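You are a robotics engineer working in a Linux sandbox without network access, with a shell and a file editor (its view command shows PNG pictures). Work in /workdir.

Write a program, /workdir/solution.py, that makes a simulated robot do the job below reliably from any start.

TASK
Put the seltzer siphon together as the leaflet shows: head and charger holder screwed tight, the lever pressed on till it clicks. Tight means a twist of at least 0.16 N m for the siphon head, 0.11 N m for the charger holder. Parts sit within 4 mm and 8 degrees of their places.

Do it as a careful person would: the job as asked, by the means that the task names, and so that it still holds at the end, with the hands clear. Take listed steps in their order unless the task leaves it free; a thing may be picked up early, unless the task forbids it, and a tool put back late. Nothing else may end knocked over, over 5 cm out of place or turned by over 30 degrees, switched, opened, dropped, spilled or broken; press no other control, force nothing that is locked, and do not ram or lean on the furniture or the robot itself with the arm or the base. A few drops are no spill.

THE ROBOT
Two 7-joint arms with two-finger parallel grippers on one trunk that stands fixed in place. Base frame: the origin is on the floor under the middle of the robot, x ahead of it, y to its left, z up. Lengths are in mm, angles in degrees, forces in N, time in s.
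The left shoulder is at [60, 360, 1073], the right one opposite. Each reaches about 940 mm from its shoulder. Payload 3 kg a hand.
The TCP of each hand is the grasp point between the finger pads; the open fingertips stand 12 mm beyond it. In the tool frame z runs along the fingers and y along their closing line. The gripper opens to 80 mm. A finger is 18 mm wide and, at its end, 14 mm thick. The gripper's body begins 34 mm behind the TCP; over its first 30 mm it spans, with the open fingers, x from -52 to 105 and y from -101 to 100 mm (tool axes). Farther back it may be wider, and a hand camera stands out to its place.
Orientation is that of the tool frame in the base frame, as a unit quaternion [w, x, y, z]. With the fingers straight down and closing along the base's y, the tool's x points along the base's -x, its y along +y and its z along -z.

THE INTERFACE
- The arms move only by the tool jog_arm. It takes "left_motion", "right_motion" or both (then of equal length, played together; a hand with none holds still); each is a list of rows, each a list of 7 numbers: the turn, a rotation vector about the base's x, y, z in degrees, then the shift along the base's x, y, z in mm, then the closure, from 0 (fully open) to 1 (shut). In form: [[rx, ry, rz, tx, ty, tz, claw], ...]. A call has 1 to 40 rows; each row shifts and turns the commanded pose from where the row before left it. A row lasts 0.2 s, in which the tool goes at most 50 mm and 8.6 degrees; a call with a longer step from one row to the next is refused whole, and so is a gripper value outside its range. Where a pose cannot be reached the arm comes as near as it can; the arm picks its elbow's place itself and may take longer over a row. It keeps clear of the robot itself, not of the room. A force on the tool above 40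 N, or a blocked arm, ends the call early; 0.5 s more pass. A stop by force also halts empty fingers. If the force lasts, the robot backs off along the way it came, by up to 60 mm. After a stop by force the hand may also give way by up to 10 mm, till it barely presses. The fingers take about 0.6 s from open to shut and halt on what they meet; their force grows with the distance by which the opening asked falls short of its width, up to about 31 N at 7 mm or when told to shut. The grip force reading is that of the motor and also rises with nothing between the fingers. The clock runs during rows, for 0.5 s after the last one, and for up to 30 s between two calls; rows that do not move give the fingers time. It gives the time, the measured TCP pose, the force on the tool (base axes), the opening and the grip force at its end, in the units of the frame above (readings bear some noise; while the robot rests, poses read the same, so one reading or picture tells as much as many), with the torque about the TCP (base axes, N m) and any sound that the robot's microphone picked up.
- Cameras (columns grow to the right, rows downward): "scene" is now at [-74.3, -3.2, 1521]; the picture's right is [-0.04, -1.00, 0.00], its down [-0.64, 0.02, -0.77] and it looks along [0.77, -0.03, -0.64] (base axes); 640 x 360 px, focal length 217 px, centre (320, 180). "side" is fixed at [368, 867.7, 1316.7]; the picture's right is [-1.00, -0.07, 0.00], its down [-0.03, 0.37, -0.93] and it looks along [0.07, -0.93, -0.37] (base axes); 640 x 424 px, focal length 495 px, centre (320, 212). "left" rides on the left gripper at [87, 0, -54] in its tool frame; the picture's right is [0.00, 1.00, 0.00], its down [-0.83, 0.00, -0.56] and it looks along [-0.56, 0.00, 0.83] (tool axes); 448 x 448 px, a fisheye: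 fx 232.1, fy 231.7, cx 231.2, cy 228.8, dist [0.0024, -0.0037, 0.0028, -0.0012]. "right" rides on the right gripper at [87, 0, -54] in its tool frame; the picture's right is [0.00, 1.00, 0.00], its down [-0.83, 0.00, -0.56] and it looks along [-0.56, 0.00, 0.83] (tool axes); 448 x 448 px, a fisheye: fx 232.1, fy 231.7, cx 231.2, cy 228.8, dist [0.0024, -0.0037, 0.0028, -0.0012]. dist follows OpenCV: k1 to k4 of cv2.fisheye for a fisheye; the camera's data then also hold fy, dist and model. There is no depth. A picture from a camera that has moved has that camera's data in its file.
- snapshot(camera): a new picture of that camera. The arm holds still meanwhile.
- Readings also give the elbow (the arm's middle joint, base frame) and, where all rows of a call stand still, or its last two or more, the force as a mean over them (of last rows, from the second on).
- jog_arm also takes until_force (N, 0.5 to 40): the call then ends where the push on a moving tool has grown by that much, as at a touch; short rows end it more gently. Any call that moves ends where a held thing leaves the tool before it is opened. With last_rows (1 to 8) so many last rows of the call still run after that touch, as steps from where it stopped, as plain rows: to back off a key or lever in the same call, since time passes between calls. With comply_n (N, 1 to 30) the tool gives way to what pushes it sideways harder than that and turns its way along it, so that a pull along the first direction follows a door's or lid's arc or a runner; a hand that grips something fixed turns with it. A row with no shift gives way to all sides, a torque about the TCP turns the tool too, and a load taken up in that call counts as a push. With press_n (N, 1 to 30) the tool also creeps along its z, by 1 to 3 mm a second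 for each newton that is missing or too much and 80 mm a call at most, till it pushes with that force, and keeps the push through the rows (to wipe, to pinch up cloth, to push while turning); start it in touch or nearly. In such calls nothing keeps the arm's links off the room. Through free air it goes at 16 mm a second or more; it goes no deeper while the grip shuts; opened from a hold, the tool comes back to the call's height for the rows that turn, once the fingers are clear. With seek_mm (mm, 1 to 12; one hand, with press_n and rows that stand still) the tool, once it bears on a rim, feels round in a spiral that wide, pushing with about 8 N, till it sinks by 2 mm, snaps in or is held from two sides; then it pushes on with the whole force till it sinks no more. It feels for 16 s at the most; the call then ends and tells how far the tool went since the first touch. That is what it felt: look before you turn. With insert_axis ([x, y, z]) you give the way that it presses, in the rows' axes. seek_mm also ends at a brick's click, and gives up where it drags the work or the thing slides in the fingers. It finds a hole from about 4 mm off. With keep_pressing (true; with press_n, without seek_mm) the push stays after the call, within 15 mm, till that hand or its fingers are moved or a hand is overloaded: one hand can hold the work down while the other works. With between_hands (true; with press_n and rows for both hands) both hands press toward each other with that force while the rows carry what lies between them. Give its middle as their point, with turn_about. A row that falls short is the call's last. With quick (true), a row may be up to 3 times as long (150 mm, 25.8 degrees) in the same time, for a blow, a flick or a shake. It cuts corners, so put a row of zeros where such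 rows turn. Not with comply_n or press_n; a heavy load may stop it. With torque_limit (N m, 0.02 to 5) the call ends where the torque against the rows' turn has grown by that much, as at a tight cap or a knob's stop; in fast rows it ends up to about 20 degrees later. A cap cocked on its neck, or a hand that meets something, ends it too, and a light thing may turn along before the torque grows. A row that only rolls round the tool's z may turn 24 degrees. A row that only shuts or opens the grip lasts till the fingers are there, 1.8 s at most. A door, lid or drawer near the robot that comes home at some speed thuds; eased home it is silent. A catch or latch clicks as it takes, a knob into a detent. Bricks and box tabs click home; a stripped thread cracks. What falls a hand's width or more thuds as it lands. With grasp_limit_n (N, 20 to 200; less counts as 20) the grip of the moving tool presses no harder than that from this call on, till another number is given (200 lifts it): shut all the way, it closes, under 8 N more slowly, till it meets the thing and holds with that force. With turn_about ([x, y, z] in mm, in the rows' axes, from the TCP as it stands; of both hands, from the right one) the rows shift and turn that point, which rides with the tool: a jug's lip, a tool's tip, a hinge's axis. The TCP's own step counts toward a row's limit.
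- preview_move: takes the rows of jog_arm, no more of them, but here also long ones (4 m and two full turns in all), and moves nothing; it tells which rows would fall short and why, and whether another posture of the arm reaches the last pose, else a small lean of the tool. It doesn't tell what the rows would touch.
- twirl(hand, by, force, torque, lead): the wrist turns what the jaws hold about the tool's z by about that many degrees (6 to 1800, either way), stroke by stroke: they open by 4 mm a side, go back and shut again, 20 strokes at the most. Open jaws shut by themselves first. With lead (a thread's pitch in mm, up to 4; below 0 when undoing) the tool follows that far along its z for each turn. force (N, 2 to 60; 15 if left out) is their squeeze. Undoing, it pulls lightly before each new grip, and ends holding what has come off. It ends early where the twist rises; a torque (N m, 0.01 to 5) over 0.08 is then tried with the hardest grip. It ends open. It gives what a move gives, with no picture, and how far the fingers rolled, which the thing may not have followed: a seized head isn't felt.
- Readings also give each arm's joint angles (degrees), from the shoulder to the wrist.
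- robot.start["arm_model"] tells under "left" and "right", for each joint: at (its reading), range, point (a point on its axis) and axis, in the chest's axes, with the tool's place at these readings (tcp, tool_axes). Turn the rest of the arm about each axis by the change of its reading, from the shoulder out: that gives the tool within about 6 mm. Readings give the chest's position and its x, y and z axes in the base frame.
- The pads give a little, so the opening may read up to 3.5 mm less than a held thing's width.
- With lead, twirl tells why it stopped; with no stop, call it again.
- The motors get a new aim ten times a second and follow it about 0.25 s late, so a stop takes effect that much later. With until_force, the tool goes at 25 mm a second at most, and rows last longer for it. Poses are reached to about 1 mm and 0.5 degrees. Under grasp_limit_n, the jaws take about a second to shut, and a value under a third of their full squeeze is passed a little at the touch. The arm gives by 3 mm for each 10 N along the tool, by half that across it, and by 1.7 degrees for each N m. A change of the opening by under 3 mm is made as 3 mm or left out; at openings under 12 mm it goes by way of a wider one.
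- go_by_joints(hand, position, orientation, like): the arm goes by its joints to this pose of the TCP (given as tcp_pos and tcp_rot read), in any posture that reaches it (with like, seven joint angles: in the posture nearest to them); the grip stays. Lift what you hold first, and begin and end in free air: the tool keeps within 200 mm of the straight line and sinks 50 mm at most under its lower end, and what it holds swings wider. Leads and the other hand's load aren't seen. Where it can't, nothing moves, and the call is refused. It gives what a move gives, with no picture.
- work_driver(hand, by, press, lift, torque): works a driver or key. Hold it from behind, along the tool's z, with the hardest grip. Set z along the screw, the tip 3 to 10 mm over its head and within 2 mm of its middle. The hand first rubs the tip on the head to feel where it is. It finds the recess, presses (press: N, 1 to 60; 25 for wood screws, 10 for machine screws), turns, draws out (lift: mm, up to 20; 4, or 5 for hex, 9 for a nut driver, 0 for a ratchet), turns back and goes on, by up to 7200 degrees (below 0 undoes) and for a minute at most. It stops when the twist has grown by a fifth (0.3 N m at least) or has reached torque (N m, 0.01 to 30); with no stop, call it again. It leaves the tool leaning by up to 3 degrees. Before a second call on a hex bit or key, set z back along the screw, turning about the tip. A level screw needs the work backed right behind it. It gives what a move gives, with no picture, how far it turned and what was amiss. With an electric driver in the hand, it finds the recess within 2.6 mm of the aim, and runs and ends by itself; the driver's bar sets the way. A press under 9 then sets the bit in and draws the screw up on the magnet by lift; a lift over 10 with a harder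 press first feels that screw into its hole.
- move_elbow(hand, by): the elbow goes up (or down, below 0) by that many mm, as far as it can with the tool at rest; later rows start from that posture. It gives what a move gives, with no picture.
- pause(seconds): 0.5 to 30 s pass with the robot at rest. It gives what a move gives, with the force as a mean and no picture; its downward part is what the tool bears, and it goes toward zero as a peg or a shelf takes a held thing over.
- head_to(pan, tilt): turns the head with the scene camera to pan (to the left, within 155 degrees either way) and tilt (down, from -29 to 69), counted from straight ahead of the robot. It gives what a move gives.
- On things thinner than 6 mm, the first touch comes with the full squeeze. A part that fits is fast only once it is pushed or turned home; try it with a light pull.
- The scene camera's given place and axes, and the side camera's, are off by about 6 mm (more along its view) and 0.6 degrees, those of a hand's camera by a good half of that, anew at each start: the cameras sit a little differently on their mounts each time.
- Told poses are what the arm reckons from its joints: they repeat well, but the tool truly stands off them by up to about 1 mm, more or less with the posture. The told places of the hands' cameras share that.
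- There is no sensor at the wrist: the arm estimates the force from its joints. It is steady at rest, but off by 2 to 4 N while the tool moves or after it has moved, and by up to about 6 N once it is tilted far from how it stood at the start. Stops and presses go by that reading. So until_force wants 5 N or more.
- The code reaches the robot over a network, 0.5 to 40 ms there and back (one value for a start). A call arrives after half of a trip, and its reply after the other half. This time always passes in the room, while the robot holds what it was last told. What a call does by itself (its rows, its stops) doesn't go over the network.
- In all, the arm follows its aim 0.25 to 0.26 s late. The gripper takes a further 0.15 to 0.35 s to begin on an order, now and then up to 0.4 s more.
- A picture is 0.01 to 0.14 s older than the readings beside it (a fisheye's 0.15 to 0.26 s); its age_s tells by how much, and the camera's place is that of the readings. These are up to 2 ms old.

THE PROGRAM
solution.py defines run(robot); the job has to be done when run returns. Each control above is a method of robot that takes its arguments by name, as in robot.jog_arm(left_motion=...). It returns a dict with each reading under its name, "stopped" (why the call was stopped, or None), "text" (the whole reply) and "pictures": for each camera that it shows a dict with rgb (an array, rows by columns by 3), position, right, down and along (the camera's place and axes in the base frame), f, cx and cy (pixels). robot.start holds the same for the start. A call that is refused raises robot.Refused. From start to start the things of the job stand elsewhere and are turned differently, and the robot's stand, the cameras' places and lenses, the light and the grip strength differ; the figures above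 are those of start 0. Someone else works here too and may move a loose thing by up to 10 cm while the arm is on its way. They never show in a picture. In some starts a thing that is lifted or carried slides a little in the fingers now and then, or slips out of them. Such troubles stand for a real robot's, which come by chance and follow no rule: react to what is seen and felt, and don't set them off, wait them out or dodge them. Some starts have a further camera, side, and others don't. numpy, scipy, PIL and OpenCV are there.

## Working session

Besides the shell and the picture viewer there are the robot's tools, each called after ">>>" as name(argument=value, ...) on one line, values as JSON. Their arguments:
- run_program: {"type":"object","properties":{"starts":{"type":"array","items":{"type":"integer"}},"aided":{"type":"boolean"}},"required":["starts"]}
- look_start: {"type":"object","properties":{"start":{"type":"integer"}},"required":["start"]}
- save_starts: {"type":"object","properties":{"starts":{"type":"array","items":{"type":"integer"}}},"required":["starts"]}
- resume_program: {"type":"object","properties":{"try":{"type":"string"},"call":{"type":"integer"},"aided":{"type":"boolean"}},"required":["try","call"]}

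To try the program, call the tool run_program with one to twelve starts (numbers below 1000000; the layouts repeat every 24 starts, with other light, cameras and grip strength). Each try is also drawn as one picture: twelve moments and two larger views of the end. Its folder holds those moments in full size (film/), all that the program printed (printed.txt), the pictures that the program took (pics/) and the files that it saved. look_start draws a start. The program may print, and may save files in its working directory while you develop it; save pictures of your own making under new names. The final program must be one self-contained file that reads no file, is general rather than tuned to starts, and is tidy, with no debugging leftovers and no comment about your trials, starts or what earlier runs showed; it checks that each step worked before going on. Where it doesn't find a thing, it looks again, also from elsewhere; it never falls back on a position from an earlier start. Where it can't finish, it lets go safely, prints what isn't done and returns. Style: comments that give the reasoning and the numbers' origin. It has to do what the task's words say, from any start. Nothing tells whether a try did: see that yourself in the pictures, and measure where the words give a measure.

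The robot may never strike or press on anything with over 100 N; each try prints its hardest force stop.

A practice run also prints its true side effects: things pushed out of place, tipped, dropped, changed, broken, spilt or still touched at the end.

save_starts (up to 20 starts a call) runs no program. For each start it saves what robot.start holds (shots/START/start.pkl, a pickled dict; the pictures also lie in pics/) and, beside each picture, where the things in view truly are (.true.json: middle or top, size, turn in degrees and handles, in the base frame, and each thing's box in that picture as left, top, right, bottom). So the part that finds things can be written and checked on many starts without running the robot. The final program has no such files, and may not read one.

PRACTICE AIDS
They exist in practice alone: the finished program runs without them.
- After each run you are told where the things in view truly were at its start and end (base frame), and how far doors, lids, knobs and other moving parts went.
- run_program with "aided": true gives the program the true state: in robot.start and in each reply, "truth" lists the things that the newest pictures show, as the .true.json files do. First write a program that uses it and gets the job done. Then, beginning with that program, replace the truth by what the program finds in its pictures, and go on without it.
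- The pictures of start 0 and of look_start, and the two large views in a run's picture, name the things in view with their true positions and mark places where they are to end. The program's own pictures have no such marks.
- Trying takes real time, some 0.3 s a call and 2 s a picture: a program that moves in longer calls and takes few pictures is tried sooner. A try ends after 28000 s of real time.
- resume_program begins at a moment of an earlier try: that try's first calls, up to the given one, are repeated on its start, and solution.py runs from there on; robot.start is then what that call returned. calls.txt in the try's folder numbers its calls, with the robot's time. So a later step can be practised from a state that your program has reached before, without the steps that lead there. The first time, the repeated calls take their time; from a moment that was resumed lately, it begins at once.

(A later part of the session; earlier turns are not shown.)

```bash
cd /workdir; cat src/e_arm.py
```

```text
# ---------------------------------------------------------------------------- arms

def spots_of(poses, hand):
    """Tool poses as x, y, z, yaw and two swings. Ways are straight lines in these numbers.

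    The last joint spans 328 degrees. The yaw is counted from the middle of that span, which
    turns with the arm, so that no way leads across the gap.
    """
    poses = np.reshape(poses, (-1, 4, 4))
    turned = Rotation.from_matrix((poses @ turn(y=180))[:, :3, :3])
    _, _, z, w = turned.as_quat().T
    reach = poses[:, :3, 3] - SHOULDERS[hand]
    middle = np.degrees(np.arctan2(reach[:, 1], reach[:, 0])) - 45 * SIDE[hand]
    yaw = middle + wrapped(np.degrees(2 * np.arctan2(z, w)) - middle)
    swing = (Rotation.from_rotvec(-yaw[:, None] * UP, True) * turned).as_rotvec(True)
    return np.c_[poses[:, :3, 3], yaw, swing[:, :2]]


def poses_at(spots):
    flat = np.reshape(spots, (-1, 6))
    poses = np.tile(np.eye(4), (len(flat), 1, 1))
    poses[:, :3, 3] = flat[:, :3]
    poses[:, :3, :3] = (Rotation.from_rotvec(flat[:, 3:4] * UP, True)
                        * Rotation.from_rotvec(flat[:, [4, 5, 3]] * (1, 1, 0), True)).as_matrix()
    return (poses @ turn(y=180)).reshape(*np.shape(spots)[:-1], 4, 4)


def way_through(spots, step=40.0, swing=7.5):
    """The tool's pose after each row of a move through the spots, at step mm a row."""
    rows = []
    for first, second in zip(spots, spots[1:]):
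        change = second - first
        count = max(length(change[:3]) / step, length(change[3:]) / swing, 1)
        rows += list(np.linspace(first, second, math.ceil(count) + 1)[1:])
    return poses_at(np.array(rows))


def hand_balls(opening):
    """Balls (x, y, z, radius in the tool frame) that fill fingers, gripper, camera and wrist."""
    fingers = [(x, side * (opening / 2 + y), z, radius) for side in (1, -1)
               for x, y, z, radius in ((3, 7, 5, 7), (-3, 7, 5, 7), (0, 9, -4, 8.5),
                                       (0, 14, -14, 8.5), (0, 17, -25, 10))]
    body = [(0, y, z, 22.5) for y in range(-80, 81, 16) for z in (-55, -80)]
    rest = [(-39, 0, -61, 19), (90, 0, -66, 23), (55, 0, -75, 12), (0, 0, -100, 40),
            (0, 0, -140, 48), (0, 0, -190, 52), (0, 0, -240, 52), (0, 70, -126, 31),
            (0, -70, -126, 31)]
    return np.array(fingers + body + rest, float)


def placed_balls(poses, balls):
    centres = np.einsum("...ij,bj->...bi", poses[..., :3, :3], balls[:, :3])
    centres += poses[..., None, :3, 3]
    return np.concatenate([centres, np.broadcast_to(balls[:, 3:], centres[..., :1].shape)], -1)


class Arm:
    """Plays moves through on the arm's model, many at a time."""

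    def __init__(self, hand, model, chest):
        self.hand, self.zero = hand, np.array(model["at"], float)
        self.limits = np.array(model["range"], float)
        self.limits[3, 0] = 33  # the elbow is straight at 27 degrees
        self.points = carried(chest, model["point"])
        self.axes = unit(np.array(model["axis"]) @ chest[:3, :3].T)
        self.tool = shift(*model["tcp"])
        self.tool[:3, :3] = np.transpose(model["tool_axes"])
        self.tool = chest @ self.tool
        self.twists = np.zeros((7, 4, 4))
        self.twists[:, :3, :3] = np.cross(np.eye(3), self.axes[:, None])
        self.twists[:, :3, 3] = np.cross(self.points, self.axes)
        # The forearm runs back from the wrist. That is wide along its hinge, and has a thick
        # plate on the side toward the other arm. Balls: back, inward, across, radius.
        balls = np.array(
            [(back, 0, 0, 58) for back in range(0, 400, 55)]
            + [(back, inward, 0, 42) for back in range(0, 200, 55) for inward in (-75, 75)]
            + [(back, 102, across, 30) for back in range(-15, 190, 35) for across in (-24, 24)])
        back = self.axes[4] * np.sign(self.axes[4] @ (self.points[3] - self.points[4]))
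        ways = [back, -SIDE[hand] * self.axes[5], np.cross(back, self.axes[5])]
        self.forearm = np.c_[self.points[4] + balls[:, :3] @ ways, balls[:, 3]]
        self.home = tool_pose((500, 400 * SIDE[hand], 1090))
        self.home_joints = self.reach(self.home[None], self.zero, self.tool)[0][0]

    def links(self, joints):
        angles = np.radians(joints - self.zero)[..., None, None]
        steps = (np.eye(4) + np.sin(angles) * self.twists
                 + (1 - np.cos(angles)) * (self.twists @ self.twists))
        return np.stack(list(itertools.accumulate(np.moveaxis(steps, -3, 0), np.matmul)), -3)

    def follow(self, joints, ways):
        """The joints along ways[row, n], and the strain on each way (inf: it can't be gone).

        The robot takes the smallest joint motion that does a row, and so does this.
        """
        # A joint that is near its end already may come back from there.
        low = np.minimum(self.limits[:, 0], joints - 6)
        high = np.maximum(self.limits[:, 1], joints + 6)
        joints = np.tile(joints, (ways.shape[1], 1))
        track, lost = [], np.zeros(len(joints), bool)
        for row, goals in enumerate([*ways, ways[-1], ways[-1], ways[-1]]):
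            links = self.links(joints)
            tools = links[:, 6] @ self.tool
            axes = np.einsum("nkij,kj->nki", links[..., :3, :3], self.axes)
            pivots = np.einsum("nkij,kj->nki", links[..., :3, :3], self.points) + links[..., :3, 3]
            rates = np.concatenate([np.cross(axes, tools[:, None, :3, 3] - pivots) / 300, axes], 2)
            miss = np.c_[(goals - tools)[:, :3, 3] / 300, np.radians(turn_between(tools, goals))]
            solved = np.linalg.solve(rates.transpose(0, 2, 1) @ rates + 1e-3 * np.eye(6),
                                     miss[..., None])
            joints = joints + np.degrees(rates @ solved)[..., 0]
            lost |= length(miss) > (0.01 if row > len(ways) + 1 else 0.6)
            track.append(joints)
        track = np.array(track)
        leeway = np.minimum(track - low, high - track).min(0)
        strain = (np.maximum(25 - leeway, 0) ** 2).sum(1) / 200
        return track, np.where(lost | (leeway.min(1) < 3), np.inf, strain)

    def reach(self, goals, joints=None, tool=None):
        """The joints at each of the goals and the strain, coming straight from home."""
        first = spots_of(self.home if tool is None else tool, self.hand)
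        ways = poses_at(np.linspace(first, spots_of(goals, self.hand), 16)[1:])
        track, strain = self.follow(self.home_joints if joints is None else joints, ways)
        return track[-1], strain

    def balls(self, joints, tools, opening):
        return np.concatenate([placed_balls(tools, hand_balls(opening)),
                               placed_balls(self.links(joints)[..., 4, :, :], self.forearm)], -2)


def gaps(balls, points):
    """The least room between each set of balls[n, :] and the points, up to 40 mm."""
    room = np.full(balls.shape[:-1], 40.0)
    if len(points):
        reach = balls[..., 3:] + 40
        near = ((balls[..., :3] > points.min(0) - reach)
                & (balls[..., :3] < points.max(0) + reach)).all(-1)
        distance = KDTree(points).query(balls[near][:, :3], distance_upper_bound=100)[0]
        room[near] = np.minimum(distance - balls[near][:, 3], 40)
    return room.min(-1)


BARRED = 200.0  # what costs more than this isn't done


def crowding(room):
    """The cost of passing this close: none from 25 mm on, barred under 4 mm."""
    return (np.maximum(25 - room, 0) / 10) ** 2 + 2 * BARRED * np.maximum(4.5 - room, 0)


def jostling(balls, theirs):
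    """The cost of each set of balls[n, :] beside those of the other arm.

    The robot itself won't let its thick links come within 25 mm of the other arm.
    """
    def radii(some):
        return np.where(some[..., 3] > 41, some[..., 3] + 22, some[..., 3] + 2)

    apart = cdist(balls[..., :3].reshape(-1, 3), theirs[:, :3]) - radii(theirs)
    return crowding((apart.min(1).reshape(balls.shape[:2]) - radii(balls)).min(1))


class Rig:
    """The robot, what it knows of the bench, and moves that keep clear of all that."""

    def __init__(self, robot):
        self.robot, self.now = robot, robot.start
        chest = shift(*self.now["chest position"])
        chest[:3, :3] = np.transpose(self.now["chest axes"])
        self.arms = {hand: Arm(hand, self.now["arm_model"][hand], chest) for hand in HANDS}
        self.closure = {hand: 0.0 for hand in HANDS}
        shots = {hand: self.now["pictures"][hand] for hand in HANDS}
        self.misread, self.told_mounts = {hand: np.zeros(3) for hand in HANDS}, {}
        self.mounts = {hand: Body(None, inverse(self.pose(hand)) @ camera_pose(shot), hand)
                       for hand, shot in shots.items()}
        self.greys = {hand: np.median(shot["rgb"], (0, 1)) for hand, shot in shots.items()}
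        self.things, self.strangers, self.edge, self.heard = {}, np.empty((0, 3)), None, ""

    def pose(self, hand):
        pose = shift(*self.now[hand + "_tcp_pos"] - self.misread[hand])
        pose[:3, :3] = Rotation.from_quat(np.roll(self.now[hand + "_tcp_rot"], -1)).as_matrix()
        return pose

    def joints(self, hand):
        return np.array(self.now[hand + "_joint angles"], float)

    def opening(self, hand):
        return self.now[hand + "_opening"]

    def balls(self, hand):
        return self.arms[hand].balls(self.joints(hand), self.pose(hand), self.opening(hand))

    def short_of(self, hand, goal):
        return length((self.pose(hand) - goal)[:3, 3])

    def held(self, hand):
        return [body for body in self.things.values() if body.hand == hand]

    def standing(self, *apart):
        return [body for body in self.things.values() if body.hand is None and body not in apart]

    def look(self, *hands):
        """A picture from each of these hands. They share the bodies that stand for the tools."""
        tools = {hand: Body(None, self.pose(hand)) for hand in HANDS}
        openings, pictures = {hand: self.opening(hand) for hand in HANDS}, []
        for hand in hands:
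            picture = Picture(self.robot.snapshot(camera=hand)["pictures"][hand], hand,
                              self.mounts[hand], tools, openings, self.greys[hand])
            self.greys[hand] = picture.grey
            if self.told_mounts:
                self.steady(picture)
                self.misread[hand] += (self.pose(hand) - tools[hand].pose)[:3, 3]
            pictures.append(picture)
        return pictures

    def steady(self, picture):
        """Takes the tool's pose from the camera's, since its own reading is a millimetre off."""
        told = self.told_mounts[picture.hand]
        picture.tools[picture.hand].pose = camera_pose(picture.data) @ inverse(told)

    def jog(self, hand, way, rest=0, **options):
        """Goes through the poses, one a row, then rests for some rows. Returns why it stopped."""
        poses = np.array([self.pose(hand), *way])
        rows = np.zeros((len(way) + rest, 7))
        if len(way):
            rows[:len(way), :6] = np.c_[turn_between(poses[:-1], poses[1:]),
                                        np.diff(poses[:, :3, 3], axis=0)]
        rows[:, 6] = self.closure[hand]
        for first in range(0, len(rows), 40):
            self.now = self.robot.jog_arm(**{hand + "_motion": rows[first:first + 40].tolist()},
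                                          **options)
            self.heard += str(self.now.get("heard") or "")
            if self.now["stopped"]:
                break
        return self.now["stopped"]

    def slide(self, hand, goal, step=15.0, swing=7.5, **options):
        """Straight to the goal. 15 mm a row keeps a chance knock under about 50 N."""
        way = way_through(spots_of([self.pose(hand), goal], hand), step, swing)
        return self.jog(hand, way, **options)

    def rise(self, hand, by, step=15.0, **options):
        return self.slide(hand, shift(z=by) @ self.pose(hand), step, **options)

    def grip(self, hand, opening):
        self.closure[hand] = 1 - min(opening, 80) / 80
        self.jog(hand, [], rest=3)

    def cost(self, hand, joints, tools, opening, aim=(), load=()):
        """How crowded the arm is in each of these states. It may come 8 mm closer to its aim."""
        balls = self.arms[hand].balls(joints, tools, opening)
        room = (balls[..., 2] - balls[..., 3]).min(-1) - TABLE
        cost = 2 * BARRED * (room < 1) + crowding(gaps(balls, cloud(aim)) * 2 + 8) / 2
        cost += crowding((balls[:, 10:, 2] - balls[:, 10:, 3]).min(-1) - TABLE) / 2
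        for body in load:
            points = carried(body.pose, body.shape.points[:120])
            points = placed_balls(tools, np.c_[points, np.zeros(len(points))])
            cost += 2 * BARRED * (points[..., 2].min(-1) < TABLE + 4)
            balls = np.hstack([balls, points])
        cost += crowding(gaps(balls, cloud(self.standing(*aim))))
        # Strange things are known only roughly and taken too large, so they forbid nothing.
        cost += (np.clip(20 - gaps(balls, self.strangers), 0, 40) / 12) ** 2
        return cost + jostling(balls, self.balls(OTHER[hand]))

    def rate(self, hand, tools, opening, aim=(), back=(0, 0, 0)):
        """The cost of having the tool at each of these poses, and drawn back from there."""
        total = np.zeros(len(tools))
        for share in (0, 1, 0.2, 0.5) if np.any(back) else (0,):
            alive = np.flatnonzero(np.isfinite(total))
            poses = np.array(tools)
            poses[:, :3, 3] += share * np.asarray(back)
            if len(alive):
                joints, cost = self.arms[hand].reach(poses[alive])
                fine = np.isfinite(cost)
                if fine.any():
                    cost[fine] += self.cost(hand, joints[fine], poses[alive][fine], opening, aim)
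                total[alive] = np.maximum(total[alive], np.where(cost < BARRED, cost, np.inf))
        return total

    def routes(self, hand, goal):
        """Lists of spots that lead to the goal: straight, round a side or over the top."""
        first, last = spots_of([self.pose(hand), goal], hand)
        aside = np.r_[unit(np.cross(last[:3] - first[:3], UP)), 0, 0, 0]
        yield first, last
        for by in (-140, -70, 70, 140):
            yield first, (first + last) / 2 + by * aside, last
        for lift, inward, swing in itertools.product(range(0, 330, 45), (0, 0.12), (1, 0.4)):
            corners = np.array([first, last]) * [1, 1, 1, 1, swing, swing]
            corners[:, :3] += inward * (SHOULDERS[hand] - corners[:, :3])
            corners[:, 2] = max(first[2], last[2]) + lift
            if corners[0, 2] < 1220 or not lift:
                yield first, *corners, last
        # A load may also keep low till it is beside a high goal, and rise only there.
        if self.held(hand) and last[2] > first[2] + 90:
            for lift, away, yaw in itertools.product((0, 45), (70, 115, 160), range(0, 360, 45)):
                corners = np.array([first, [*last[:4], *first[4:]], last])
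                corners[1:, :3] += np.outer((away, 0.7 * away), turn(z=yaw)[:3, 0])
                corners[:2, 2] = first[2] + lift
                yield first, *corners[0 if lift else 1:], last

    def hazard(self, way, load):
        """The cost of carrying along this way. What falls far or near the edge may get lost."""
        if not load:
            return 0.0
        points = placed_balls(way, np.c_[cloud(load)[:60], np.zeros(60)])
        high = ramp(points[..., 2].min(1) - TABLE, 10, 130)
        inside = points[..., 0].mean(1) - self.edge
        return (high * (1 + ramp(inside, 150, 30)) + ramp(inside, 70, 10)).sum() / 4

    def travel(self, hand, goal, aim=(), rest=0, step=40.0):
        """To the goal through free air, by the cheapest of the routes."""
        arm, load, best, least = self.arms[hand], self.held(hand), None, BARRED
        opening = max(self.opening(hand), 80 * (1 - self.closure[hand]))
        ways = [way_through(route, step) for route in self.routes(hand, goal)]
        costs = [len(way) / 12 + self.hazard(way, load) for way in ways]
        for cost, way in sorted(zip(costs, ways), key=operator.itemgetter(0)):
            if cost > least:
                break
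            fine = way_through(spots_of([self.pose(hand)] * 2 + [*way], hand), 21, 5)
            track, strain = arm.follow(self.joints(hand), fine[:, None])
            cost += strain[0]
            if cost < least:
                crowded = self.cost(hand, track[:len(fine), 0], fine, opening, aim, load)
                # Close quarters at the ends can't be helped, and it may get out of a barred state.
                at_ends = min(crowded[[0, -1]].max(), 9)
                unavoidable = np.maximum(np.minimum.accumulate(crowded), at_ends)
                cost += 4 * (crowded - unavoidable).max()
            if cost < least:
                best, least = way, cost
        if best is None:
            raise Trouble(f"no free way for the {hand} hand")
        stopped = self.jog(hand, best, rest)
        if stopped or self.short_of(hand, goal) > 6:
            raise Trouble(f"the {hand} hand didn't arrive: {stopped or 'it fell short'}")

    def park(self, hand):
        arm = self.arms[hand]
        if abs(self.pose(hand) - arm.home).max() > 5:
            self.travel(hand, arm.home)
        # The elbow wanders from move to move, and the plans start from the home posture.
        if abs(self.joints(hand) - arm.home_joints).max() > 20 and not self.held(hand):
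            self.now = self.robot.go_by_joints(
                hand=hand, position=arm.home[:3, 3].tolist(), orientation=[0, 0, 1, 0],
                like=arm.home_joints.tolist())

    def park_both(self):
        """The hand that is nearer its home goes first, which makes way for the other."""
        for hand in sorted(HANDS, key=lambda each: self.short_of(each, self.arms[each].home)):
            self.park(hand)
```

```bash
cd /workdir; cat src/f_bench.py
```

```text
# ---------------------------------------------------------------------------- knowing the bench

# Where each hand looks from (x, y) and the yaws of its pictures. Several yaws at one place
# tell how the camera sits on the hand.
STATIONS = {"left": [((690, 150), (75, 0, -100)), ((730, 0), (-160,))],
            "right": [((690, -330), (-75, 0, 100)), ((740, -170), (160,))]}
LOOKOUT = 1050.0  # the fingers then pass 45 mm over the finished siphon
LANDMARKS = ("bottle", "rack", "seal")  # plain to find even with a camera that is off
LOOSE = ("tube", "sleeve", "head", "holder", "charger", "lever")  # each masks the later ones


class Bench(Rig):
    """Finds the things and keeps track of them."""

    def __init__(self, robot):
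        super().__init__(robot)
        self.built, self.calibrated = ["bottle"], False
        self.grasps = {}  # each tool's pose in the frame of its part, as it took that
        self.clutter = np.empty((0, 3))  # the strangers' feet, from before any part could stray

    @property
    def siphon(self):
        return [self.things[name] for name in self.built if name in self.things]

    def tour(self, aside):
        """Pictures of the whole bench by the empty hands, a list for each station."""
        stations = []
        for hand in HANDS:
            if not self.held(hand):
                self.park(OTHER[hand])
                self.grip(hand, 80)
                for point, yaws in STATIONS[hand]:
                    stations.append([])
                    for yaw in yaws:
                        self.travel(hand, tool_pose((*np.add(point, aside), LOOKOUT), yaw), rest=2)
                        stations[-1] += self.look(hand)
                self.park(hand)
        return stations

    def survey(self, wanted):
        """Finds all things anew. While a wanted one is missing it looks again from elsewhere."""
        for aside in ((0, 0), (-80, -130), (-40, 130)):
            stations = self.tour(aside)
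            pictures = sum(stations, [])
            if not self.calibrated:
                self.find_mounts(pictures)
            whole = len(stations) == 4  # one hand alone doesn't see all of the bench
            missing = [name for name in LANDMARKS if not self.spot(name, pictures, whole)]
            self.adjust(stations, LANDMARKS)
            missing += [name for name in LOOSE if not self.spot(name, pictures, whole)]
            self.calibrated = True
            if whole:
                self.edge = front_edge(pictures)
                self.strangers = strangers(pictures, self.standing(), self.edge)
            if not (missing or len(self.clutter)):
                self.clutter = self.strangers[self.strangers[:, 2] < TABLE + 30]
            if not set(missing) & {"bottle", *wanted}:
                break
        return missing

    def find_mounts(self, pictures):
        """A camera sits off its told place, mostly along its view. The fingers show how far."""
        for hand, mount in self.mounts.items():
            own = [picture for picture in pictures if picture.hand == hand]
            # The error of the tool's reading doesn't turn with the hand, so it averages out.
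            mount.pose = self.told_mounts[hand] = np.mean(
                [inverse(each.tools[hand].pose) @ camera_pose(each.data) for each in own], 0)
            for picture in own:
                self.steady(picture)
            search(own, lambda picture: picture.fingers[picture.hand],
                   Play([mount], [10, 10, 14, 0, 0, 0], mount.pose), count=4000)
            fit(own, [], [Play([mount], [3, 3, 6, 0.1, 0.1, 0.1], mount.pose)])

    def adjust(self, stations, names):
        """Fits these things to all pictures at once, and at first the cameras' mounts too."""
        bodies = [self.things[name] for name in names if self.things.get(name) in self.standing()
                  and name not in self.built[1:]]
        plays = [Play(self.siphon if body in self.siphon else [body], [3, 3, 0, 0, 0, 2])
                 for body in bodies]
        plays += [Play([picture.tools[picture.hand] for picture in station],
                       [0.5, 0.5, 0.5, 0.05, 0.05, 0.05]) for station in stations]
        if not self.calibrated:
            plays += [Play([mount], [3, 3, 3, 0.4, 0.4, 0.4]) for mount in self.mounts.values()]
        fit(sum(stations, []), bodies, plays, self.standing())

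    def on_siphon(self, name):
        """Whether a part is known to be up on the bottle, rightly seated or not."""
        body = self.things.get(name)
        if name == "bottle" or body not in self.standing() or "bottle" not in self.things:
            return False
        top = carried(body.pose, body.shape.top) - self.things["bottle"].pose[:3, 3]
        return length(top[:2]) < 50 and top[2] > 170

    def spot(self, name, pictures, forget):
        """Finds a thing where it was, in the rack, or else anywhere. Tells whether it did."""
        old = self.things.get(name)
        if name in self.built[1:] or self.on_siphon(name) or old is not None and old.hand:
            return True
        with_it = {"bottle": filter(self.on_siphon, self.things), "rack": IN_RACK, "seal": ["peg"]}
        others = self.standing(old, *map(self.things.get, with_it.get(name, ())))
        poses = [] if old is None else [old.pose]
        if "rack" in self.things:
            poses += [self.things["rack"].pose @ place for place in IN_RACK.get(name, ())]
        body, score = max((settled(name, pose, pictures, others) for pose in poses),
                          key=lambda each: each[1], default=(None, 0))
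        if score < FOUND:
            rests = SET_UP.get(name, []) + RESTS[name]
            if not self.calibrated:
                rests = rests[:1]  # how it is laid out; nothing can have fallen yet
            body = find(name, rests, pictures, others, self.clutter)
        if name == "bottle" and old is not None:
            if body is not None:
                self.siphon_moved(body.pose[:3, 3] - old.pose[:3, 3], pictures)
        elif body is not None:
            self.things[name] = body
            if name == "seal" and abs(body.pose[2, 3] - TABLE - SEAL_ON_PEG[2, 3]) < 2:
                self.things["peg"] = Body(SHAPES["peg"], body.pose @ inverse(SEAL_ON_PEG))
        elif forget:
            self.things.pop(name, None)
        return body is not None

    def siphon_moved(self, by, pictures):
        """The bottle is round, so only a head on it can tell whether it has been turned too."""
        bodies = [self.things[name] for name in ("bottle", *filter(self.on_siphon, self.things))]
        for body in bodies:
            body.pose = shift(*by) @ body.pose
        if "head" in self.built:
            head, others = self.things["head"], self.standing(self.things["head"])
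            best = max((settled("head", head.pose @ turn(z=yaw), pictures, others, 6)
                        for yaw in range(0, 360, 15)), key=lambda each: each[1])[0]
            yaw = turn_between(head.pose, best.pose)[2]
            Play(bodies, [0, 0, 0, 0, 0, 1]).set(yaw)

    def refit(self, name, hand):
        """A thing's pose in a close picture by this hand, if it is still there."""
        old = self.things[name]
        body, score = settled(name, old.pose, self.look(hand), self.standing(old))
        if score >= STILL_THERE:
            return body.pose
        if name in self.built[1:]:
            return old.pose  # the other hand has the bottle; it only shows badly against the floor
        raise Trouble(f"the {name} isn't where it was")

    def confirm(self, name, hand):
        """Takes a thing to be where this hand sees it, which makes up for that arm's own error."""
        change = self.refit(name, hand) @ inverse(self.things[name].pose)
        for body in self.siphon if name in self.built else [self.things[name]]:
            body.pose = change @ body.pose

    def watch(self, hand, point, drop=0.0):
        """Brings this hand's camera to see the point from the side, across the other's view.

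        It leaves room for the other hand to come down by drop.
        """
        theirs = self.pose(OTHER[hand])
        across = heading(point - (theirs @ self.mounts[OTHER[hand]].pose)[:3, 3])
        gripper = placed_balls(shift(z=-40) @ theirs, hand_balls(0)[10:])  # it will come lower
        off_axis = point - self.things["bottle"].pose[:3, 3]
        dark = any((body.shape.stuff == BLACK).all() for body in self.held(OTHER[hand]))
        tools, costs = [], []
        for yaw, away, up, tilt in itertools.product(
                -SIDE[hand] * np.arange(-20, 150, 20), (260, 330), (50, 110, 170), (25, 45)):
            ahead = turn(z=yaw)[:3, 0]
            eye = point - away * ahead + up * UP
            tools.append(tool_pose(eye, yaw, tilt) @ shift(*-self.mounts[hand].pose[:3, 3]))
            hidden = (ramp(gaps(gripper, np.linspace(point, eye, 30)), 12, -6)
                      + ramp(off_axis @ ahead, 0.4 * SOCKET, SOCKET))
            # Edges show best against the bench; the room behind may be as dark as a part.
            behind = point + (point - eye) * (point[2] - TABLE) / up
            on_bench = self.edge + 30 < behind[0] < 1000 and abs(behind[1]) < 600
            costs.append(away / 50 + up / 300 + 3 * math.cos(math.radians(yaw - across)) ** 2
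                         + 3 * hidden - (2.5 if dark else 1.2) * on_bench)
        costs = costs + jostling(placed_balls(np.array(tools), hand_balls(80)),
                                 self.balls(OTHER[hand]) - (0, 0, drop, 0))
        self.closure[hand] = 0.0
        self.travel(hand, tools[np.argmin(costs + self.rate(hand, tools, 80))], rest=2)

    def sight(self, hand, body=None):
        """Fits the siphon, and a part that the hand holds over it, to a picture by each hand.

        The result is true for the working arm: the watching one is taken to be the one that
        is off. Returns the pictures.
        """
        pictures = self.look(hand, OTHER[hand])
        siphon, others = self.siphon, list(self.things.values())
        watcher = Play([pictures[1].tools[OTHER[hand]]], [1.5, 1.5, 1.5, 0.2, 0.2, 0.2])
        search(pictures, lambda _: siphon, Play(siphon, [4, 4, 0, 0, 0, 0]), others)
        fit(pictures, siphon, [Play(siphon, [3, 3, 0, 0, 0, 3]), watcher], others, (4, 2, 2))
        if agreement(pictures, self.things["bottle"], others) < FOUND:
            raise Trouble("the bottle isn't where it was")
        if body is not None and self.follow_slide(pictures, body) < STILL_THERE:
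            raise Trouble("the part can't be made out in the fingers")
        return pictures

    def follow_slide(self, pictures, body):
        """Fits a part in the hand to the pictures, and returns their agreement.

        Between the pads a part can slide and swing, but not shift from one to the other.
        Its weight draws it along its own axis. A slide across that is believed only if the
        side view bears it out, since the hand's own camera can hardly tell it.
        """
        others, best, most = self.standing(), body.pose, 0.0
        grasp = self.grasps[body.hand]
        starts = [(0, body.pose), (0, inverse(grasp))]
        starts += [(1, turn(y=swing) @ inverse(grasp)) for swing in (0, 9, -9, 20, -20, 35, -35)]
        for slack, pose in starts:
            trial = Body(body.shape, pose, body.hand)
            pivot = turn(y=math.degrees(math.atan2(pose[0, 2], pose[2, 2])))
            if slack:
                search(pictures, lambda _, trial=trial: [trial],
                       Play([trial], [9, 0, 16, 0, 6, 0], pivot), others, 3000)
            fit(pictures, [trial], [Play([trial], [1.2, 0.3, 2, 0.3, 1.5, 2], pivot)], others,
                (4, 2, 2))
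            across = length((inverse(trial.pose) - grasp)[:2, 3])
            doubt = ramp(across, 1, 6) * ramp(agreement(pictures[1:], trial, others), SURE, FOUND)
            score = agreement(pictures, trial, others) - 0.05 * slack - 0.2 * doubt
            if score > most:
                best, most = trial.pose, score
            if slack and most > SURE:
                break
        body.pose = best
        return most
```

```bash
cd /workdir; diff dev/src_036/g_job.py src/g_job.py | head -250; cat dev/wrap.py; cat dev/state.py dev/resume.py; cat dev/k2.py
```

```text
23c23
< AROUND = level(*range(0, 360, 15))
---
> AROUND, ENDWISE = level(*range(0, 360, 15)), ((0, 0, 1), (0, 0, -1))
32c32,33
<                Grip((0, 0, 11), 5, 25.3, AROUND, SLANTED, final=False)],
---
>                Grip((0, 0, 11), 5, 25.3, AROUND, SLANTED, final=False),
>                Grip((0, 0, 29.5), 3, 59, ENDWISE, LEANING, spare=12, final=False)],
38c39
<     "head": [Grip((0, 0, 29.5), 3, 45.9, level(43, 137, 223, 317), LEANING),  # past spout and socket
---
>     "head": [Grip((0, 0, 29.5), 3, 45.9, level(43, 137, 223, 317), LEANING),  # past its spout
43c44,45
<               Grip((-21, 0, 6), 8, 61.5, level(0, 180), SLANTED, spare=12, final=False)],
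---
>               Grip((-21, 0, 6), 8, 61.5, level(0, 180), SLANTED, spare=12, final=False),
>               Grip((-24, 0, 5.5), 8, 9.4, ENDWISE, LEANING, final=False)],
45c47,48
<                 Grip((0, 0, 33), 6, 17.4, AROUND, LEANING, spare=12, final=False)],
---
>                 Grip((0, 0, 33), 6, 17.4, AROUND, LEANING, spare=12, final=False),
>                 Grip((0, 0, 32.5), 5, 65, ENDWISE, LEANING, spare=12, final=False)],
50c53
<                *(Grip((0, y, 28.5), 3.5, 57, ((0, 0, 1), (0, 0, -1)), LEANING, spare=12, final=False)
---
>                *(Grip((0, y, 28.5), 3.5, 57, ENDWISE, LEANING, spare=12, final=False)
64,66c67,69
<     push: float  # the force (N) with which it is set down
<     let_go: float  # it has to get this low before the fingers open
<     rest: float = 0.0  # where it then sits: on the start of its thread, if it has one
---
>     entered: float  # it has to get this low before it is pushed or let go
>     push: float = 0.0  # the force (N) that gets a push fit home; they take 25 at the most
>     rest: float = 0.0  # where it sits at first: on the start of its thread, if it has one
71,77c74,80
<     "sleeve": Seat("bottle", (0, 0, 123), (60,), 7, 45, rim=59),  # it slides the rest of the way
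<     "seal": Seat("bottle", (0, 0, 182), (20,), 7, 19, rim=1),
<     "tube": Seat("seal", (0, 0, -155), (165,), 30, 4),
<     "head": Seat("bottle", (0, 0, 166), (44, 29), 7, 9, 6.4),
<     "lever": Seat("head", (0, 0, 54), (15,), 32, 4),
<     "charger": Seat("head", (0, SOCKET, 22), (33,), 7, 10),
<     "holder": Seat("head", (0, SOCKET, 37), (55, 18), 7, 8, 4.3),
---
>     "sleeve": Seat("bottle", (0, 0, 123), (60,), 45, rim=59),  # it slides the rest of the way
>     "seal": Seat("bottle", (0, 0, 182), (20,), 19, rim=1),
>     "tube": Seat("seal", (0, 0, -155), (165,), 150, push=30),
>     "head": Seat("bottle", (0, 0, 166), (44, 29), 9, rest=6.4),
>     "lever": Seat("head", (0, 0, 54), (15,), 6, push=32),
>     "charger": Seat("head", (0, SOCKET, 22), (33,), 10),
>     "holder": Seat("head", (0, SOCKET, 37), (55, 18), 8, rest=4.3),
78a82,83
> CLEAR = 20.0  # a part arrives this far above its first stop, in case it has slid on the way
> TOUCH = 7.0  # N: the least that stands out from the force reading's error
100c105
<     """The cost of working over these points. Straight down, a hand gets 770 mm from its shoulder."""
---
>     """The cost of working over these points. Straight down, a hand reaches out by 770 mm."""
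109a115,119
> def off_bench(tool, grip):
>     """The lift, if any, that keeps the fingertips 2 mm over the bench."""
>     return shift(z=max(TABLE + 2 - tip_height(tool, grip.opening), 0))
> 
> 
120c130
<             tools.append(shift(z=max(TABLE + 2 - tip_height(tool, grip.opening), 0)) @ tool)
---
>             tools.append(off_bench(tool, grip) @ tool)
200c210,211
<                     best = min(best, self.placing(pick, places, lift, aim, extra, best.cost), key=COST)
---
>                     whole = self.placing(pick, places, lift, aim, extra, best.cost)
>                     best = min(best, whole, key=COST)
233c244
<             self.confirm(name, hand)  # a loose part may be moved up to the last moment
---
>             self.refit(name, hand)  # a loose part may be moved up to the last moment
237c248,249
<         require(abs(self.opening(hand) - grip.width) < 2.8,
---
>         # The pads give, and most of all where only their tips reach a flat part.
>         require(-5 < self.opening(hand) - grip.width < 2.8,
242c254
<         change = inverse(self.things[name].pose @ plan.grasp)
---
>         self.grasps[plan.hand], change = plan.grasp, inverse(self.things[name].pose @ plan.grasp)
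248c260,261
<         return bool(self.held(hand)) and self.opening(hand) > 3 and self.now[hand + "_grip_force"] > 5
---
>         squeezing = self.opening(hand) > 3 and self.now[hand + "_grip_force"] > 5
>         return squeezing and bool(self.held(hand))
296c309
<         if not self.sink(hand, hover(name) + 10, 7):
---
>         if not self.sink(hand, hover(name) + 10, TOUCH):
303c316
<         """Takes a thing to have settled into the nearest of its ways to rest. Returns by how much."""
---
>         """Takes a thing to have settled into the nearest way to rest. Returns by what angle."""
362,363c375,379
<         plan = min((self.placing(self.holding(name), spot @ rest, 15)
<                     for spot in self.lay_bys(name) for rest in RESTS[name]), key=COST)
---
>         """Lays down what a hand has. If the fingertips get to the bench first, it lets go there."""
>         pick = self.holding(name)
>         rests = [off_bench(rest @ pick.grasp, pick.grip) @ rest for rest in RESTS[name]]
>         plan = min((self.placing(pick, spot @ rest, 15)
>                     for spot in self.lay_bys(name) for rest in rests), key=COST)
457c473
<         lift = SEATS[name].stops[0] + 20
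---
>         lift = SEATS[name].stops[0] + CLEAR
459c475,476
<             body, seats = self.things[name], all_round(self.seat(name), 360 if name == "lever" else 20)
---
>             body = self.things[name]
>             seats = all_round(self.seat(name), 360 if name == "lever" else 20)
500c517
<         """Lines the part up and lowers it to its seat."""
---
>         """Lines the part up and lowers it gently. Only once it has entered is it pushed home."""
502,505d518
<         for stop in seat.stops:
<             self.line_up(name, hand, 5)
<             if self.rise(hand, stop - self.height(name), 4, until_force=8, rest=2):
<                 raise Trouble(f"the {name} met something above its seat")
506a520,523
>             for stop in seat.stops:
>                 self.line_up(name, hand, 5)
>                 if self.rise(hand, stop - self.height(name), 4, until_force=8, rest=2):
>                     raise Trouble(f"the {name} met something above its seat")
508,510c525,528
<             room = tip_height(self.pose(hand), self.opening(hand)) - self.seat(name)[2, 3] - seat.rim
<             self.sink(hand, np.clip(room, 1, self.height(name) + GIVE * seat.push + 3), seat.push)
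<             if self.is_down(name, hand):
---
>             tips = tip_height(self.pose(hand), self.opening(hand)) - self.seat(name)[2, 3]
>             floor = seat.entered - 3 if seat.push else -GIVE * TOUCH - 3
>             self.sink(hand, np.clip(tips - seat.rim, 1, self.height(name) - floor), TOUCH)
>             if self.height(name) < seat.entered and (not seat.push or self.push_home(name, hand)):
512c530
<             self.rise(hand, seat.stops[-1] - self.height(name), 8, rest=2)
---
>             self.rise(hand, seat.stops[0] + CLEAR - self.height(name), 8, rest=2)
515,516c533,534
<     def is_down(self, name, hand):
<         """Whether the part in the hand has got far enough to be let go."""
---
>     def push_home(self, name, hand):
>         """Pushes on a part that has entered, unless it has only given way in the fingers."""
518,520d535
<         if name != "lever" or self.clicked:
<             return self.height(name) < SEATS[name].let_go
<         # The pads have slipped: the catch is stiffer than their hold, or the pin has been missed.
522,523c537,542
<         off = (self.pose(hand) @ body.pose - self.seat(name))[:3, 3]
<         return length(off[:2]) < 2 and off[2] < 7.5  # the pin stands 9.5 mm high
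---
>         pose = self.pose(hand) @ body.pose
>         x, y, z = (pose - self.seat(name))[:3, 3]
>         if math.hypot(x, y) > 2.5 or z > SEATS[name].entered or lean(pose) > 8:
>             return False
>         self.sink(hand, z + GIVE * SEATS[name].push + 3, SEATS[name].push)
>         return True
549a569,570
>         if not self.clicked:
>             raise Trouble("the lever didn't click")
559,560c580,581
<             picks = self.picks(self.siphon, [Grip((0, 0, 184), 8, 33, level(way, way + 180), (0,), 40)])
<             for _, hand, grip, grasp, _ in picks[:1]:
---
>             squaring = Grip((0, 0, 184), 8, 33, level(way, way + 180), (0,), spare=40)
>             for _, hand, grip, grasp, _ in self.picks(self.siphon, [squaring])[:1]:
574,575c595,596
<         spread = [11, 11, 1] if name == "seal" else [2, 2, 4]
<         search(pictures, lambda _: [body], Play([body], spread + [0, 0, 0]), others, 1500)
---
>         spread = [11, 11, 1, 0, 0, 0] if name == "seal" else [2, 2, 4, 0, 0, 14 * (name == "lever")]
>         search(pictures, lambda _: [body], Play([body], spread), others, 1500)
598c619
<         body, rest, hand = self.things[name], SEATS[name].rest, "left"
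---
>         rest, hand = SEATS[name].rest, "left"
602c623
<         if not (self.on_siphon(name) and (self.sits(name, self.view(name), rest) or caught)):
---
>         if not (self.on_siphon(name) and (caught or self.sits(name, self.view(name), rest))):
605,607c626,629
<         if name == "lever" and not self.clicked:
<             self.press_lever(hand)
<         if not self.sits(name, self.sight(hand), rest):
---
>         if name == "lever":
>             if not self.clicked:
>                 self.press_lever(hand)
>         elif not self.sits(name, self.sight(hand), rest):
609,610d630
<         if name == "lever" and not self.clicked:
<             raise Trouble("the lever didn't click")
702c722
<         self.vain_searches += name in missing
---
>         self.vain_searches += name in missing or "bottle" in missing
723c743
<             if self.vain_searches > 1 and name not in self.things:
---
>             if self.vain_searches > 2:


# ======================= development logging (not part of the final program)
import pickle, sys, time, traceback
np.set_printoptions(precision=1, suppress=True, linewidth=200)
_NAMES = {'siphon body': 'bottle', 'neck sleeve': 'sleeve', 'red seal': 'seal', 'riser tube': 'tube', 'siphon head': 'head', 'siphon lever': 'lever', 'soda charger': 'charger', 'charger holder': 'holder'}
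_S = {'n': 0, 'truth': {}, 'job': None, 'calls': 0, 'scores': [], 'log': None}
def _log(*a):
    if _S['log'] is None: _S['log'] = open('log.txt', 'w')
    j = _S['job']
    print('c%d t%.0f' % (_S['calls'], j.now['time'] if j else 0), *a, file=_S['log'], flush=True)
class _Robot:
    def __init__(s, r): s.r = r; s.start = r.start; s.Refused = r.Refused
    def __getattr__(s, k):
        def call(**kw):
            if _S['calls'] > 900: raise RuntimeError('dev cap')
            r = getattr(s.r, k)(**kw); _S['calls'] += 1
            if 'time' in r: print(_S['calls'], k, *['%s %s' % (n, r[n]) for n in r if n[:4] in ('left', 'righ', 'time', 'hear')], file=_S.setdefault('reads', open('reads.txt', 'a')), flush=True)
            t = r.get('truth') or []
            if k == 'snapshot':
                for x in (t.get('things', []) if isinstance(t, dict) else t):
                    if x['name'] in _NAMES: _S['truth'][_NAMES[x['name']]] = x
            if r.get('stopped') or r.get('heard') or 'short' in r.get('text', ''):
                h = 'left' if 'left_motion' in kw else 'right'
                _log('   !', h[0], str(r.get('stopped'))[:110], r.get('heard') or '', 'F', r.get(h + '_contact_force'), [l[:150] for l in r['text'].split('\n') if 'short' in l] or '')
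            return r
        return call
def _err(job, name):
    t = _S['truth'].get(name); b = job.things.get(name)
    if b is None: return name + ' unknown'
    pose = job.pose(b.hand) @ b.pose if b.hand else b.pose
    if not t: return '%s@%s' % (name, pose[:3, 3])
    c = {'head': (19, 14, 32.3), 'lever': (-21.5, 0, 8.5)}.get(name, (0, 0, b.shape.middle[2]))
    s = '%s err%s' % (name, carried(pose, c) - t['centre'])
    if name in ('head', 'lever'): s += ' dyaw %.1f' % wrapped(heading(pose[:3, 0]) - t['yaw'])
    if t['tilt'] or lean(pose) > .7: s += ' lean %.1f/%s' % (lean(pose), t['tilt'])
    return s
def _patch(cls, k, after):
    f = getattr(cls, k)
    def g(self, *a, **kw):
        _S['job'] = self; _S['scores'] = []; r = None
        try:
            r = f(self, *a, **kw); return r
        finally:
            try: after(self, r, *a, **kw)
            except Exception as e: _log('LOGERR', k, repr(e)[:80])
    setattr(cls, k, g)
_agreement = agreement; _LENIENT = False
def agreement(*a, **k):
    v = _agreement(*a, **k); _S['scores'].append(round(float(v), 2))
    if _LENIENT and a[0] and {sys._getframe(1).f_code.co_name, sys._getframe(2).f_code.co_name} & {'confirm', 'sight', 'inspect'}:
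        t = _S['truth'].get(next(k for k in SHAPES if SHAPES[k] is a[1].shape))
        if t and length(carried(a[0][0].pose_of(a[1]), a[1].shape.middle) - t['centre']) < 7: return 1.0
    return v
_look0 = Rig.look
def _look(self, *hands):
    _S['truth'] = {}
    P = _look0(self, *hands); _S['n'] += 1
    pickle.dump({'pics': [(p.hand, p.data) for p in P], 'tools': {h: b.pose for h, b in P[0].tools.items()}, 'open': {h: self.opening(h) for h in HANDS},
                 'mounts': {h: m.pose for h, m in self.mounts.items()}, 'things': {k: (b.pose, b.hand) for k, b in self.things.items()}, 'built': list(self.built),
                 'truth': dict(_S['truth']), 'by': sys._getframe(1).f_code.co_name, 'strangers': self.strangers.astype(np.int16), 'edge': self.edge, 'greys': dict(self.greys), 'told': self.told_mounts, 'turned': dict(self.turned), 'now': {k: v for k, v in self.now.items() if k not in ('pictures', 'truth')}}, open('k%03d.pkl' % _S['n'], 'wb'))
    return P
Rig.look = _look
def _name(job, body): return next(k for k, b in job.things.items() if b is body)
def _six(T): return np.r_[T[:3, 3], turn_between(np.eye(4), T)]
_patch(Bench, 'survey', lambda s, r, *a: _log('survey k%d missing' % _S['n'], r, 'edge', s.edge, 'strangers', len(s.strangers), '; '.join(_err(s, k) for k in s.things)))
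_patch(Bench, 'confirm', lambda s, r, n, h, *a, **k: _log(' confirm k%d' % _S['n'], h[0], _err(s, n), _S['scores']))
_patch(Bench, 'sight', lambda s, r, h, b=None: _log(' sight k%d' % _S['n'], _err(s, 'head' if 'head' in s.built else 'bottle'), '|', (_err(s, _name(s, b)) + ' slid %s' % _six(_S['grasp'] @ b.pose) if 'grasp' in _S else '') if b else '', _S['scores']))
_fit = fit
def fit(pictures, bodies, *a, **k):
    _fit(pictures, bodies, *a, **k)
    if bodies: _S['fitted'] = bodies[0].pose
_patch(Job, 'sits', lambda s, r, n, *a: _log(' inspect', _err(s, n), r, 'off', carried(_S['fitted'], SHAPES[n].top) - carried(s.seat(n), SHAPES[n].top), 'turn %.1f' % length(turn_between(_S['fitted'], s.seat(n, _S['fitted']))), _S['scores']))
def _took(s, r, n, p):
    _S['grasp'] = p.grasp; _log('take', n, p.hand, 'cost %.1f' % p.cost, 'at', spots_of(s.pose(p.hand), p.hand)[0], 'op', s.opening(p.hand), s.now[p.hand + '_grip_force'])
_patch(Handling, 'take', _took)
_patch(Handling, 'sink', lambda s, r, h, *a, **k: _log(' sank', [round(s.height(k), 1) for k in SEATS if k in s.things and s.things[k].hand == h and SEATS[k].base in s.built], 'at', spots_of(s.pose(h), h)[0], 'op', s.opening(h)))
_patch(Job, 'stroke', lambda s, r, n, h, *a: _log(' stroke', n, 'turned %.0f' % s.turned[n], 'tight', r, 'z %.1f' % s.pose(h)[2, 3], _S.pop('tw', '')))
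_patch(Job, 'twist', lambda s, r, h: _S.setdefault('tw', []).append(round(r, 2)))
_run = run
def print(*a, file=None, _p=print, **k):
    _p(*a, file=file, **k)
    if file is None: _log('PRINT', *a)
def run(robot):
    t = time.time()
    try: _run(_Robot(robot))
    except Exception: print('CRASH', traceback.format_exc()[-150:]); _log(traceback.format_exc())
    _log('final', {k: (t['centre'], t['yaw'], t['tilt']) for k, t in _S['truth'].items()})
    _log('end; real %.0f cpu %.0f' % (time.time() - t, time.process_time()))
# a Job in the state of a run at call c with things from look k (no robot)
from vt import *
import re,ast
def reading(run,c):
    d=sorted(glob.glob('/workdir/runs/'+run+'*'),key=len)[0]; last=None
    for l in open(d+'/reads.txt'):
        if int(l.split()[0])<=c: last=l
    r={}
    for h in HANDS:
        for k in ('tcp_pos','tcp_rot','joint angles','moment'): r[h+'_'+k]=ast.literal_eval(re.findall(h+'_'+k+r' (\[[^\]]*\])',last)[0])
        r[h+'_opening']=float(re.findall(h+r'_opening ([-\d.]+)',last)[0])
    return r
class Fake:
    class Refused(Exception): pass
    def __init__(s): s.start=pickle.load(open('/workdir/shots/0/start.pkl','rb'))
def state(run,k,c):
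    run=run.replace('s','_start'); J=Job(Fake()); J.pics,J.things,d=loadk(run,k)
    J.now=reading(run,c); J.built=d['built']; J.edge=d['edge']; J.strangers=d['strangers'].astype(float); J.d=d
    J.closure={h:1-J.opening(h)/80 for h in HANDS}; J.look=lambda *h: J.pics
    for P in J.pics: J.mounts[P.hand]=P.mount
    return J
# resume.py 030s15 k [extra.py]: builds a solution.py that takes up the job with the knowledge of look k
import sys,subprocess,base64,zlib
from vt import *
_,B,d=loadk(sys.argv[1].replace('s','_start'),int(sys.argv[2])); st=pickle.load(open('/workdir/shots/0/start.pkl','rb'))
def plain(x):
    if isinstance(x,dict): return {k:plain(v) for k,v in x.items()}
    if isinstance(x,(list,tuple)): return [plain(v) for v in x]
    return x.tolist() if hasattr(x,'tolist') else x
S=plain({k:d.get(k) for k in ('mounts','things','built','strangers','edge','greys','told','turned')}); S['told']=S['told'] or {h:MOUNT.tolist() for h in HANDS}
S0=loadk(sys.argv[1].replace('s','_start'),9)[2]['strangers']; S['clutter']=S0[S0[:,2]<760].tolist()
S['start']=plain({k:st[k] for k in ('arm_model','chest position','chest axes')})
code='''
import base64, zlib
_R = pickle.loads(zlib.decompress(base64.b64decode(%r)))
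_init = Job.__init__
def _resumed(self, robot):
    r = dict(robot.pause(seconds=0.5)); r.update(_R['start']); r['pictures'] = {h: robot.snapshot(camera=h)['pictures'][h] for h in HANDS}; robot.start = r
    _init(self, robot); _S['job'] = self
    for h in HANDS: self.mounts[h].pose = np.array(_R['mounts'][h]); self.told_mounts[h] = np.array(_R['told'][h]); self.greys[h] = np.array(_R['greys'][h]); self.closure[h] = 1 - self.opening(h) / 80
    self.things = {k: Body(SHAPES[k], np.array(T), h) for k, (T, h) in _R['things'].items()}
    self.built, self.edge, self.strangers, self.calibrated = _R['built'], _R['edge'], np.array(_R['strangers'], float), True
    self.turned = _R['turned'] or self.turned; self.clutter = np.array(_R['clutter'], float)
    for k, (step, n) in list(STEPS.items())[:-1]:
        if n in self.built and (step is not Job.screw or n != self.built[-1] or self.turned[n] > 700): del STEPS[k]
Job.__init__ = _resumed
'''%base64.b64encode(zlib.compress(pickle.dumps(S))).decode()
open('/tmp/res.py','w').write(open('/workdir/dev/wrap.py').read()+code+''.join(open(a).read() for a in sys.argv[3:]))
subprocess.run(['python3','/workdir/dev/build.py','/tmp/res.py'],cwd='/workdir'); print(d['built'],d['by'])
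# k2.py run:k:name[,name|all|raw] ...   like k.py but over several runs
from vt import *
ims=[]
for a in sys.argv[1:]:
    run,k,names=a.split(':'); pics,B,d=loadk(run.replace('s','_start'),int(k))
    for P in pics:
        bs=[B[n] for n in names.split(',') if n in B]
        kw=dict(centre=np.array([228,228]),half=228) if 'all' in names else {}
        ims.append(draw(P,bs or list(B.values()),B.values(),size=300,pad=1.5,text=a+' '+P.hand[0]+' '+str([round(float(agreement([P],b,B.values())),2) for b in bs]),**kw))
        if 'raw' in names: ims.append(draw(P,bs or list(B.values()),B.values(),size=300,pad=1.5,dots=False,**kw))
grid(ims,4)
```

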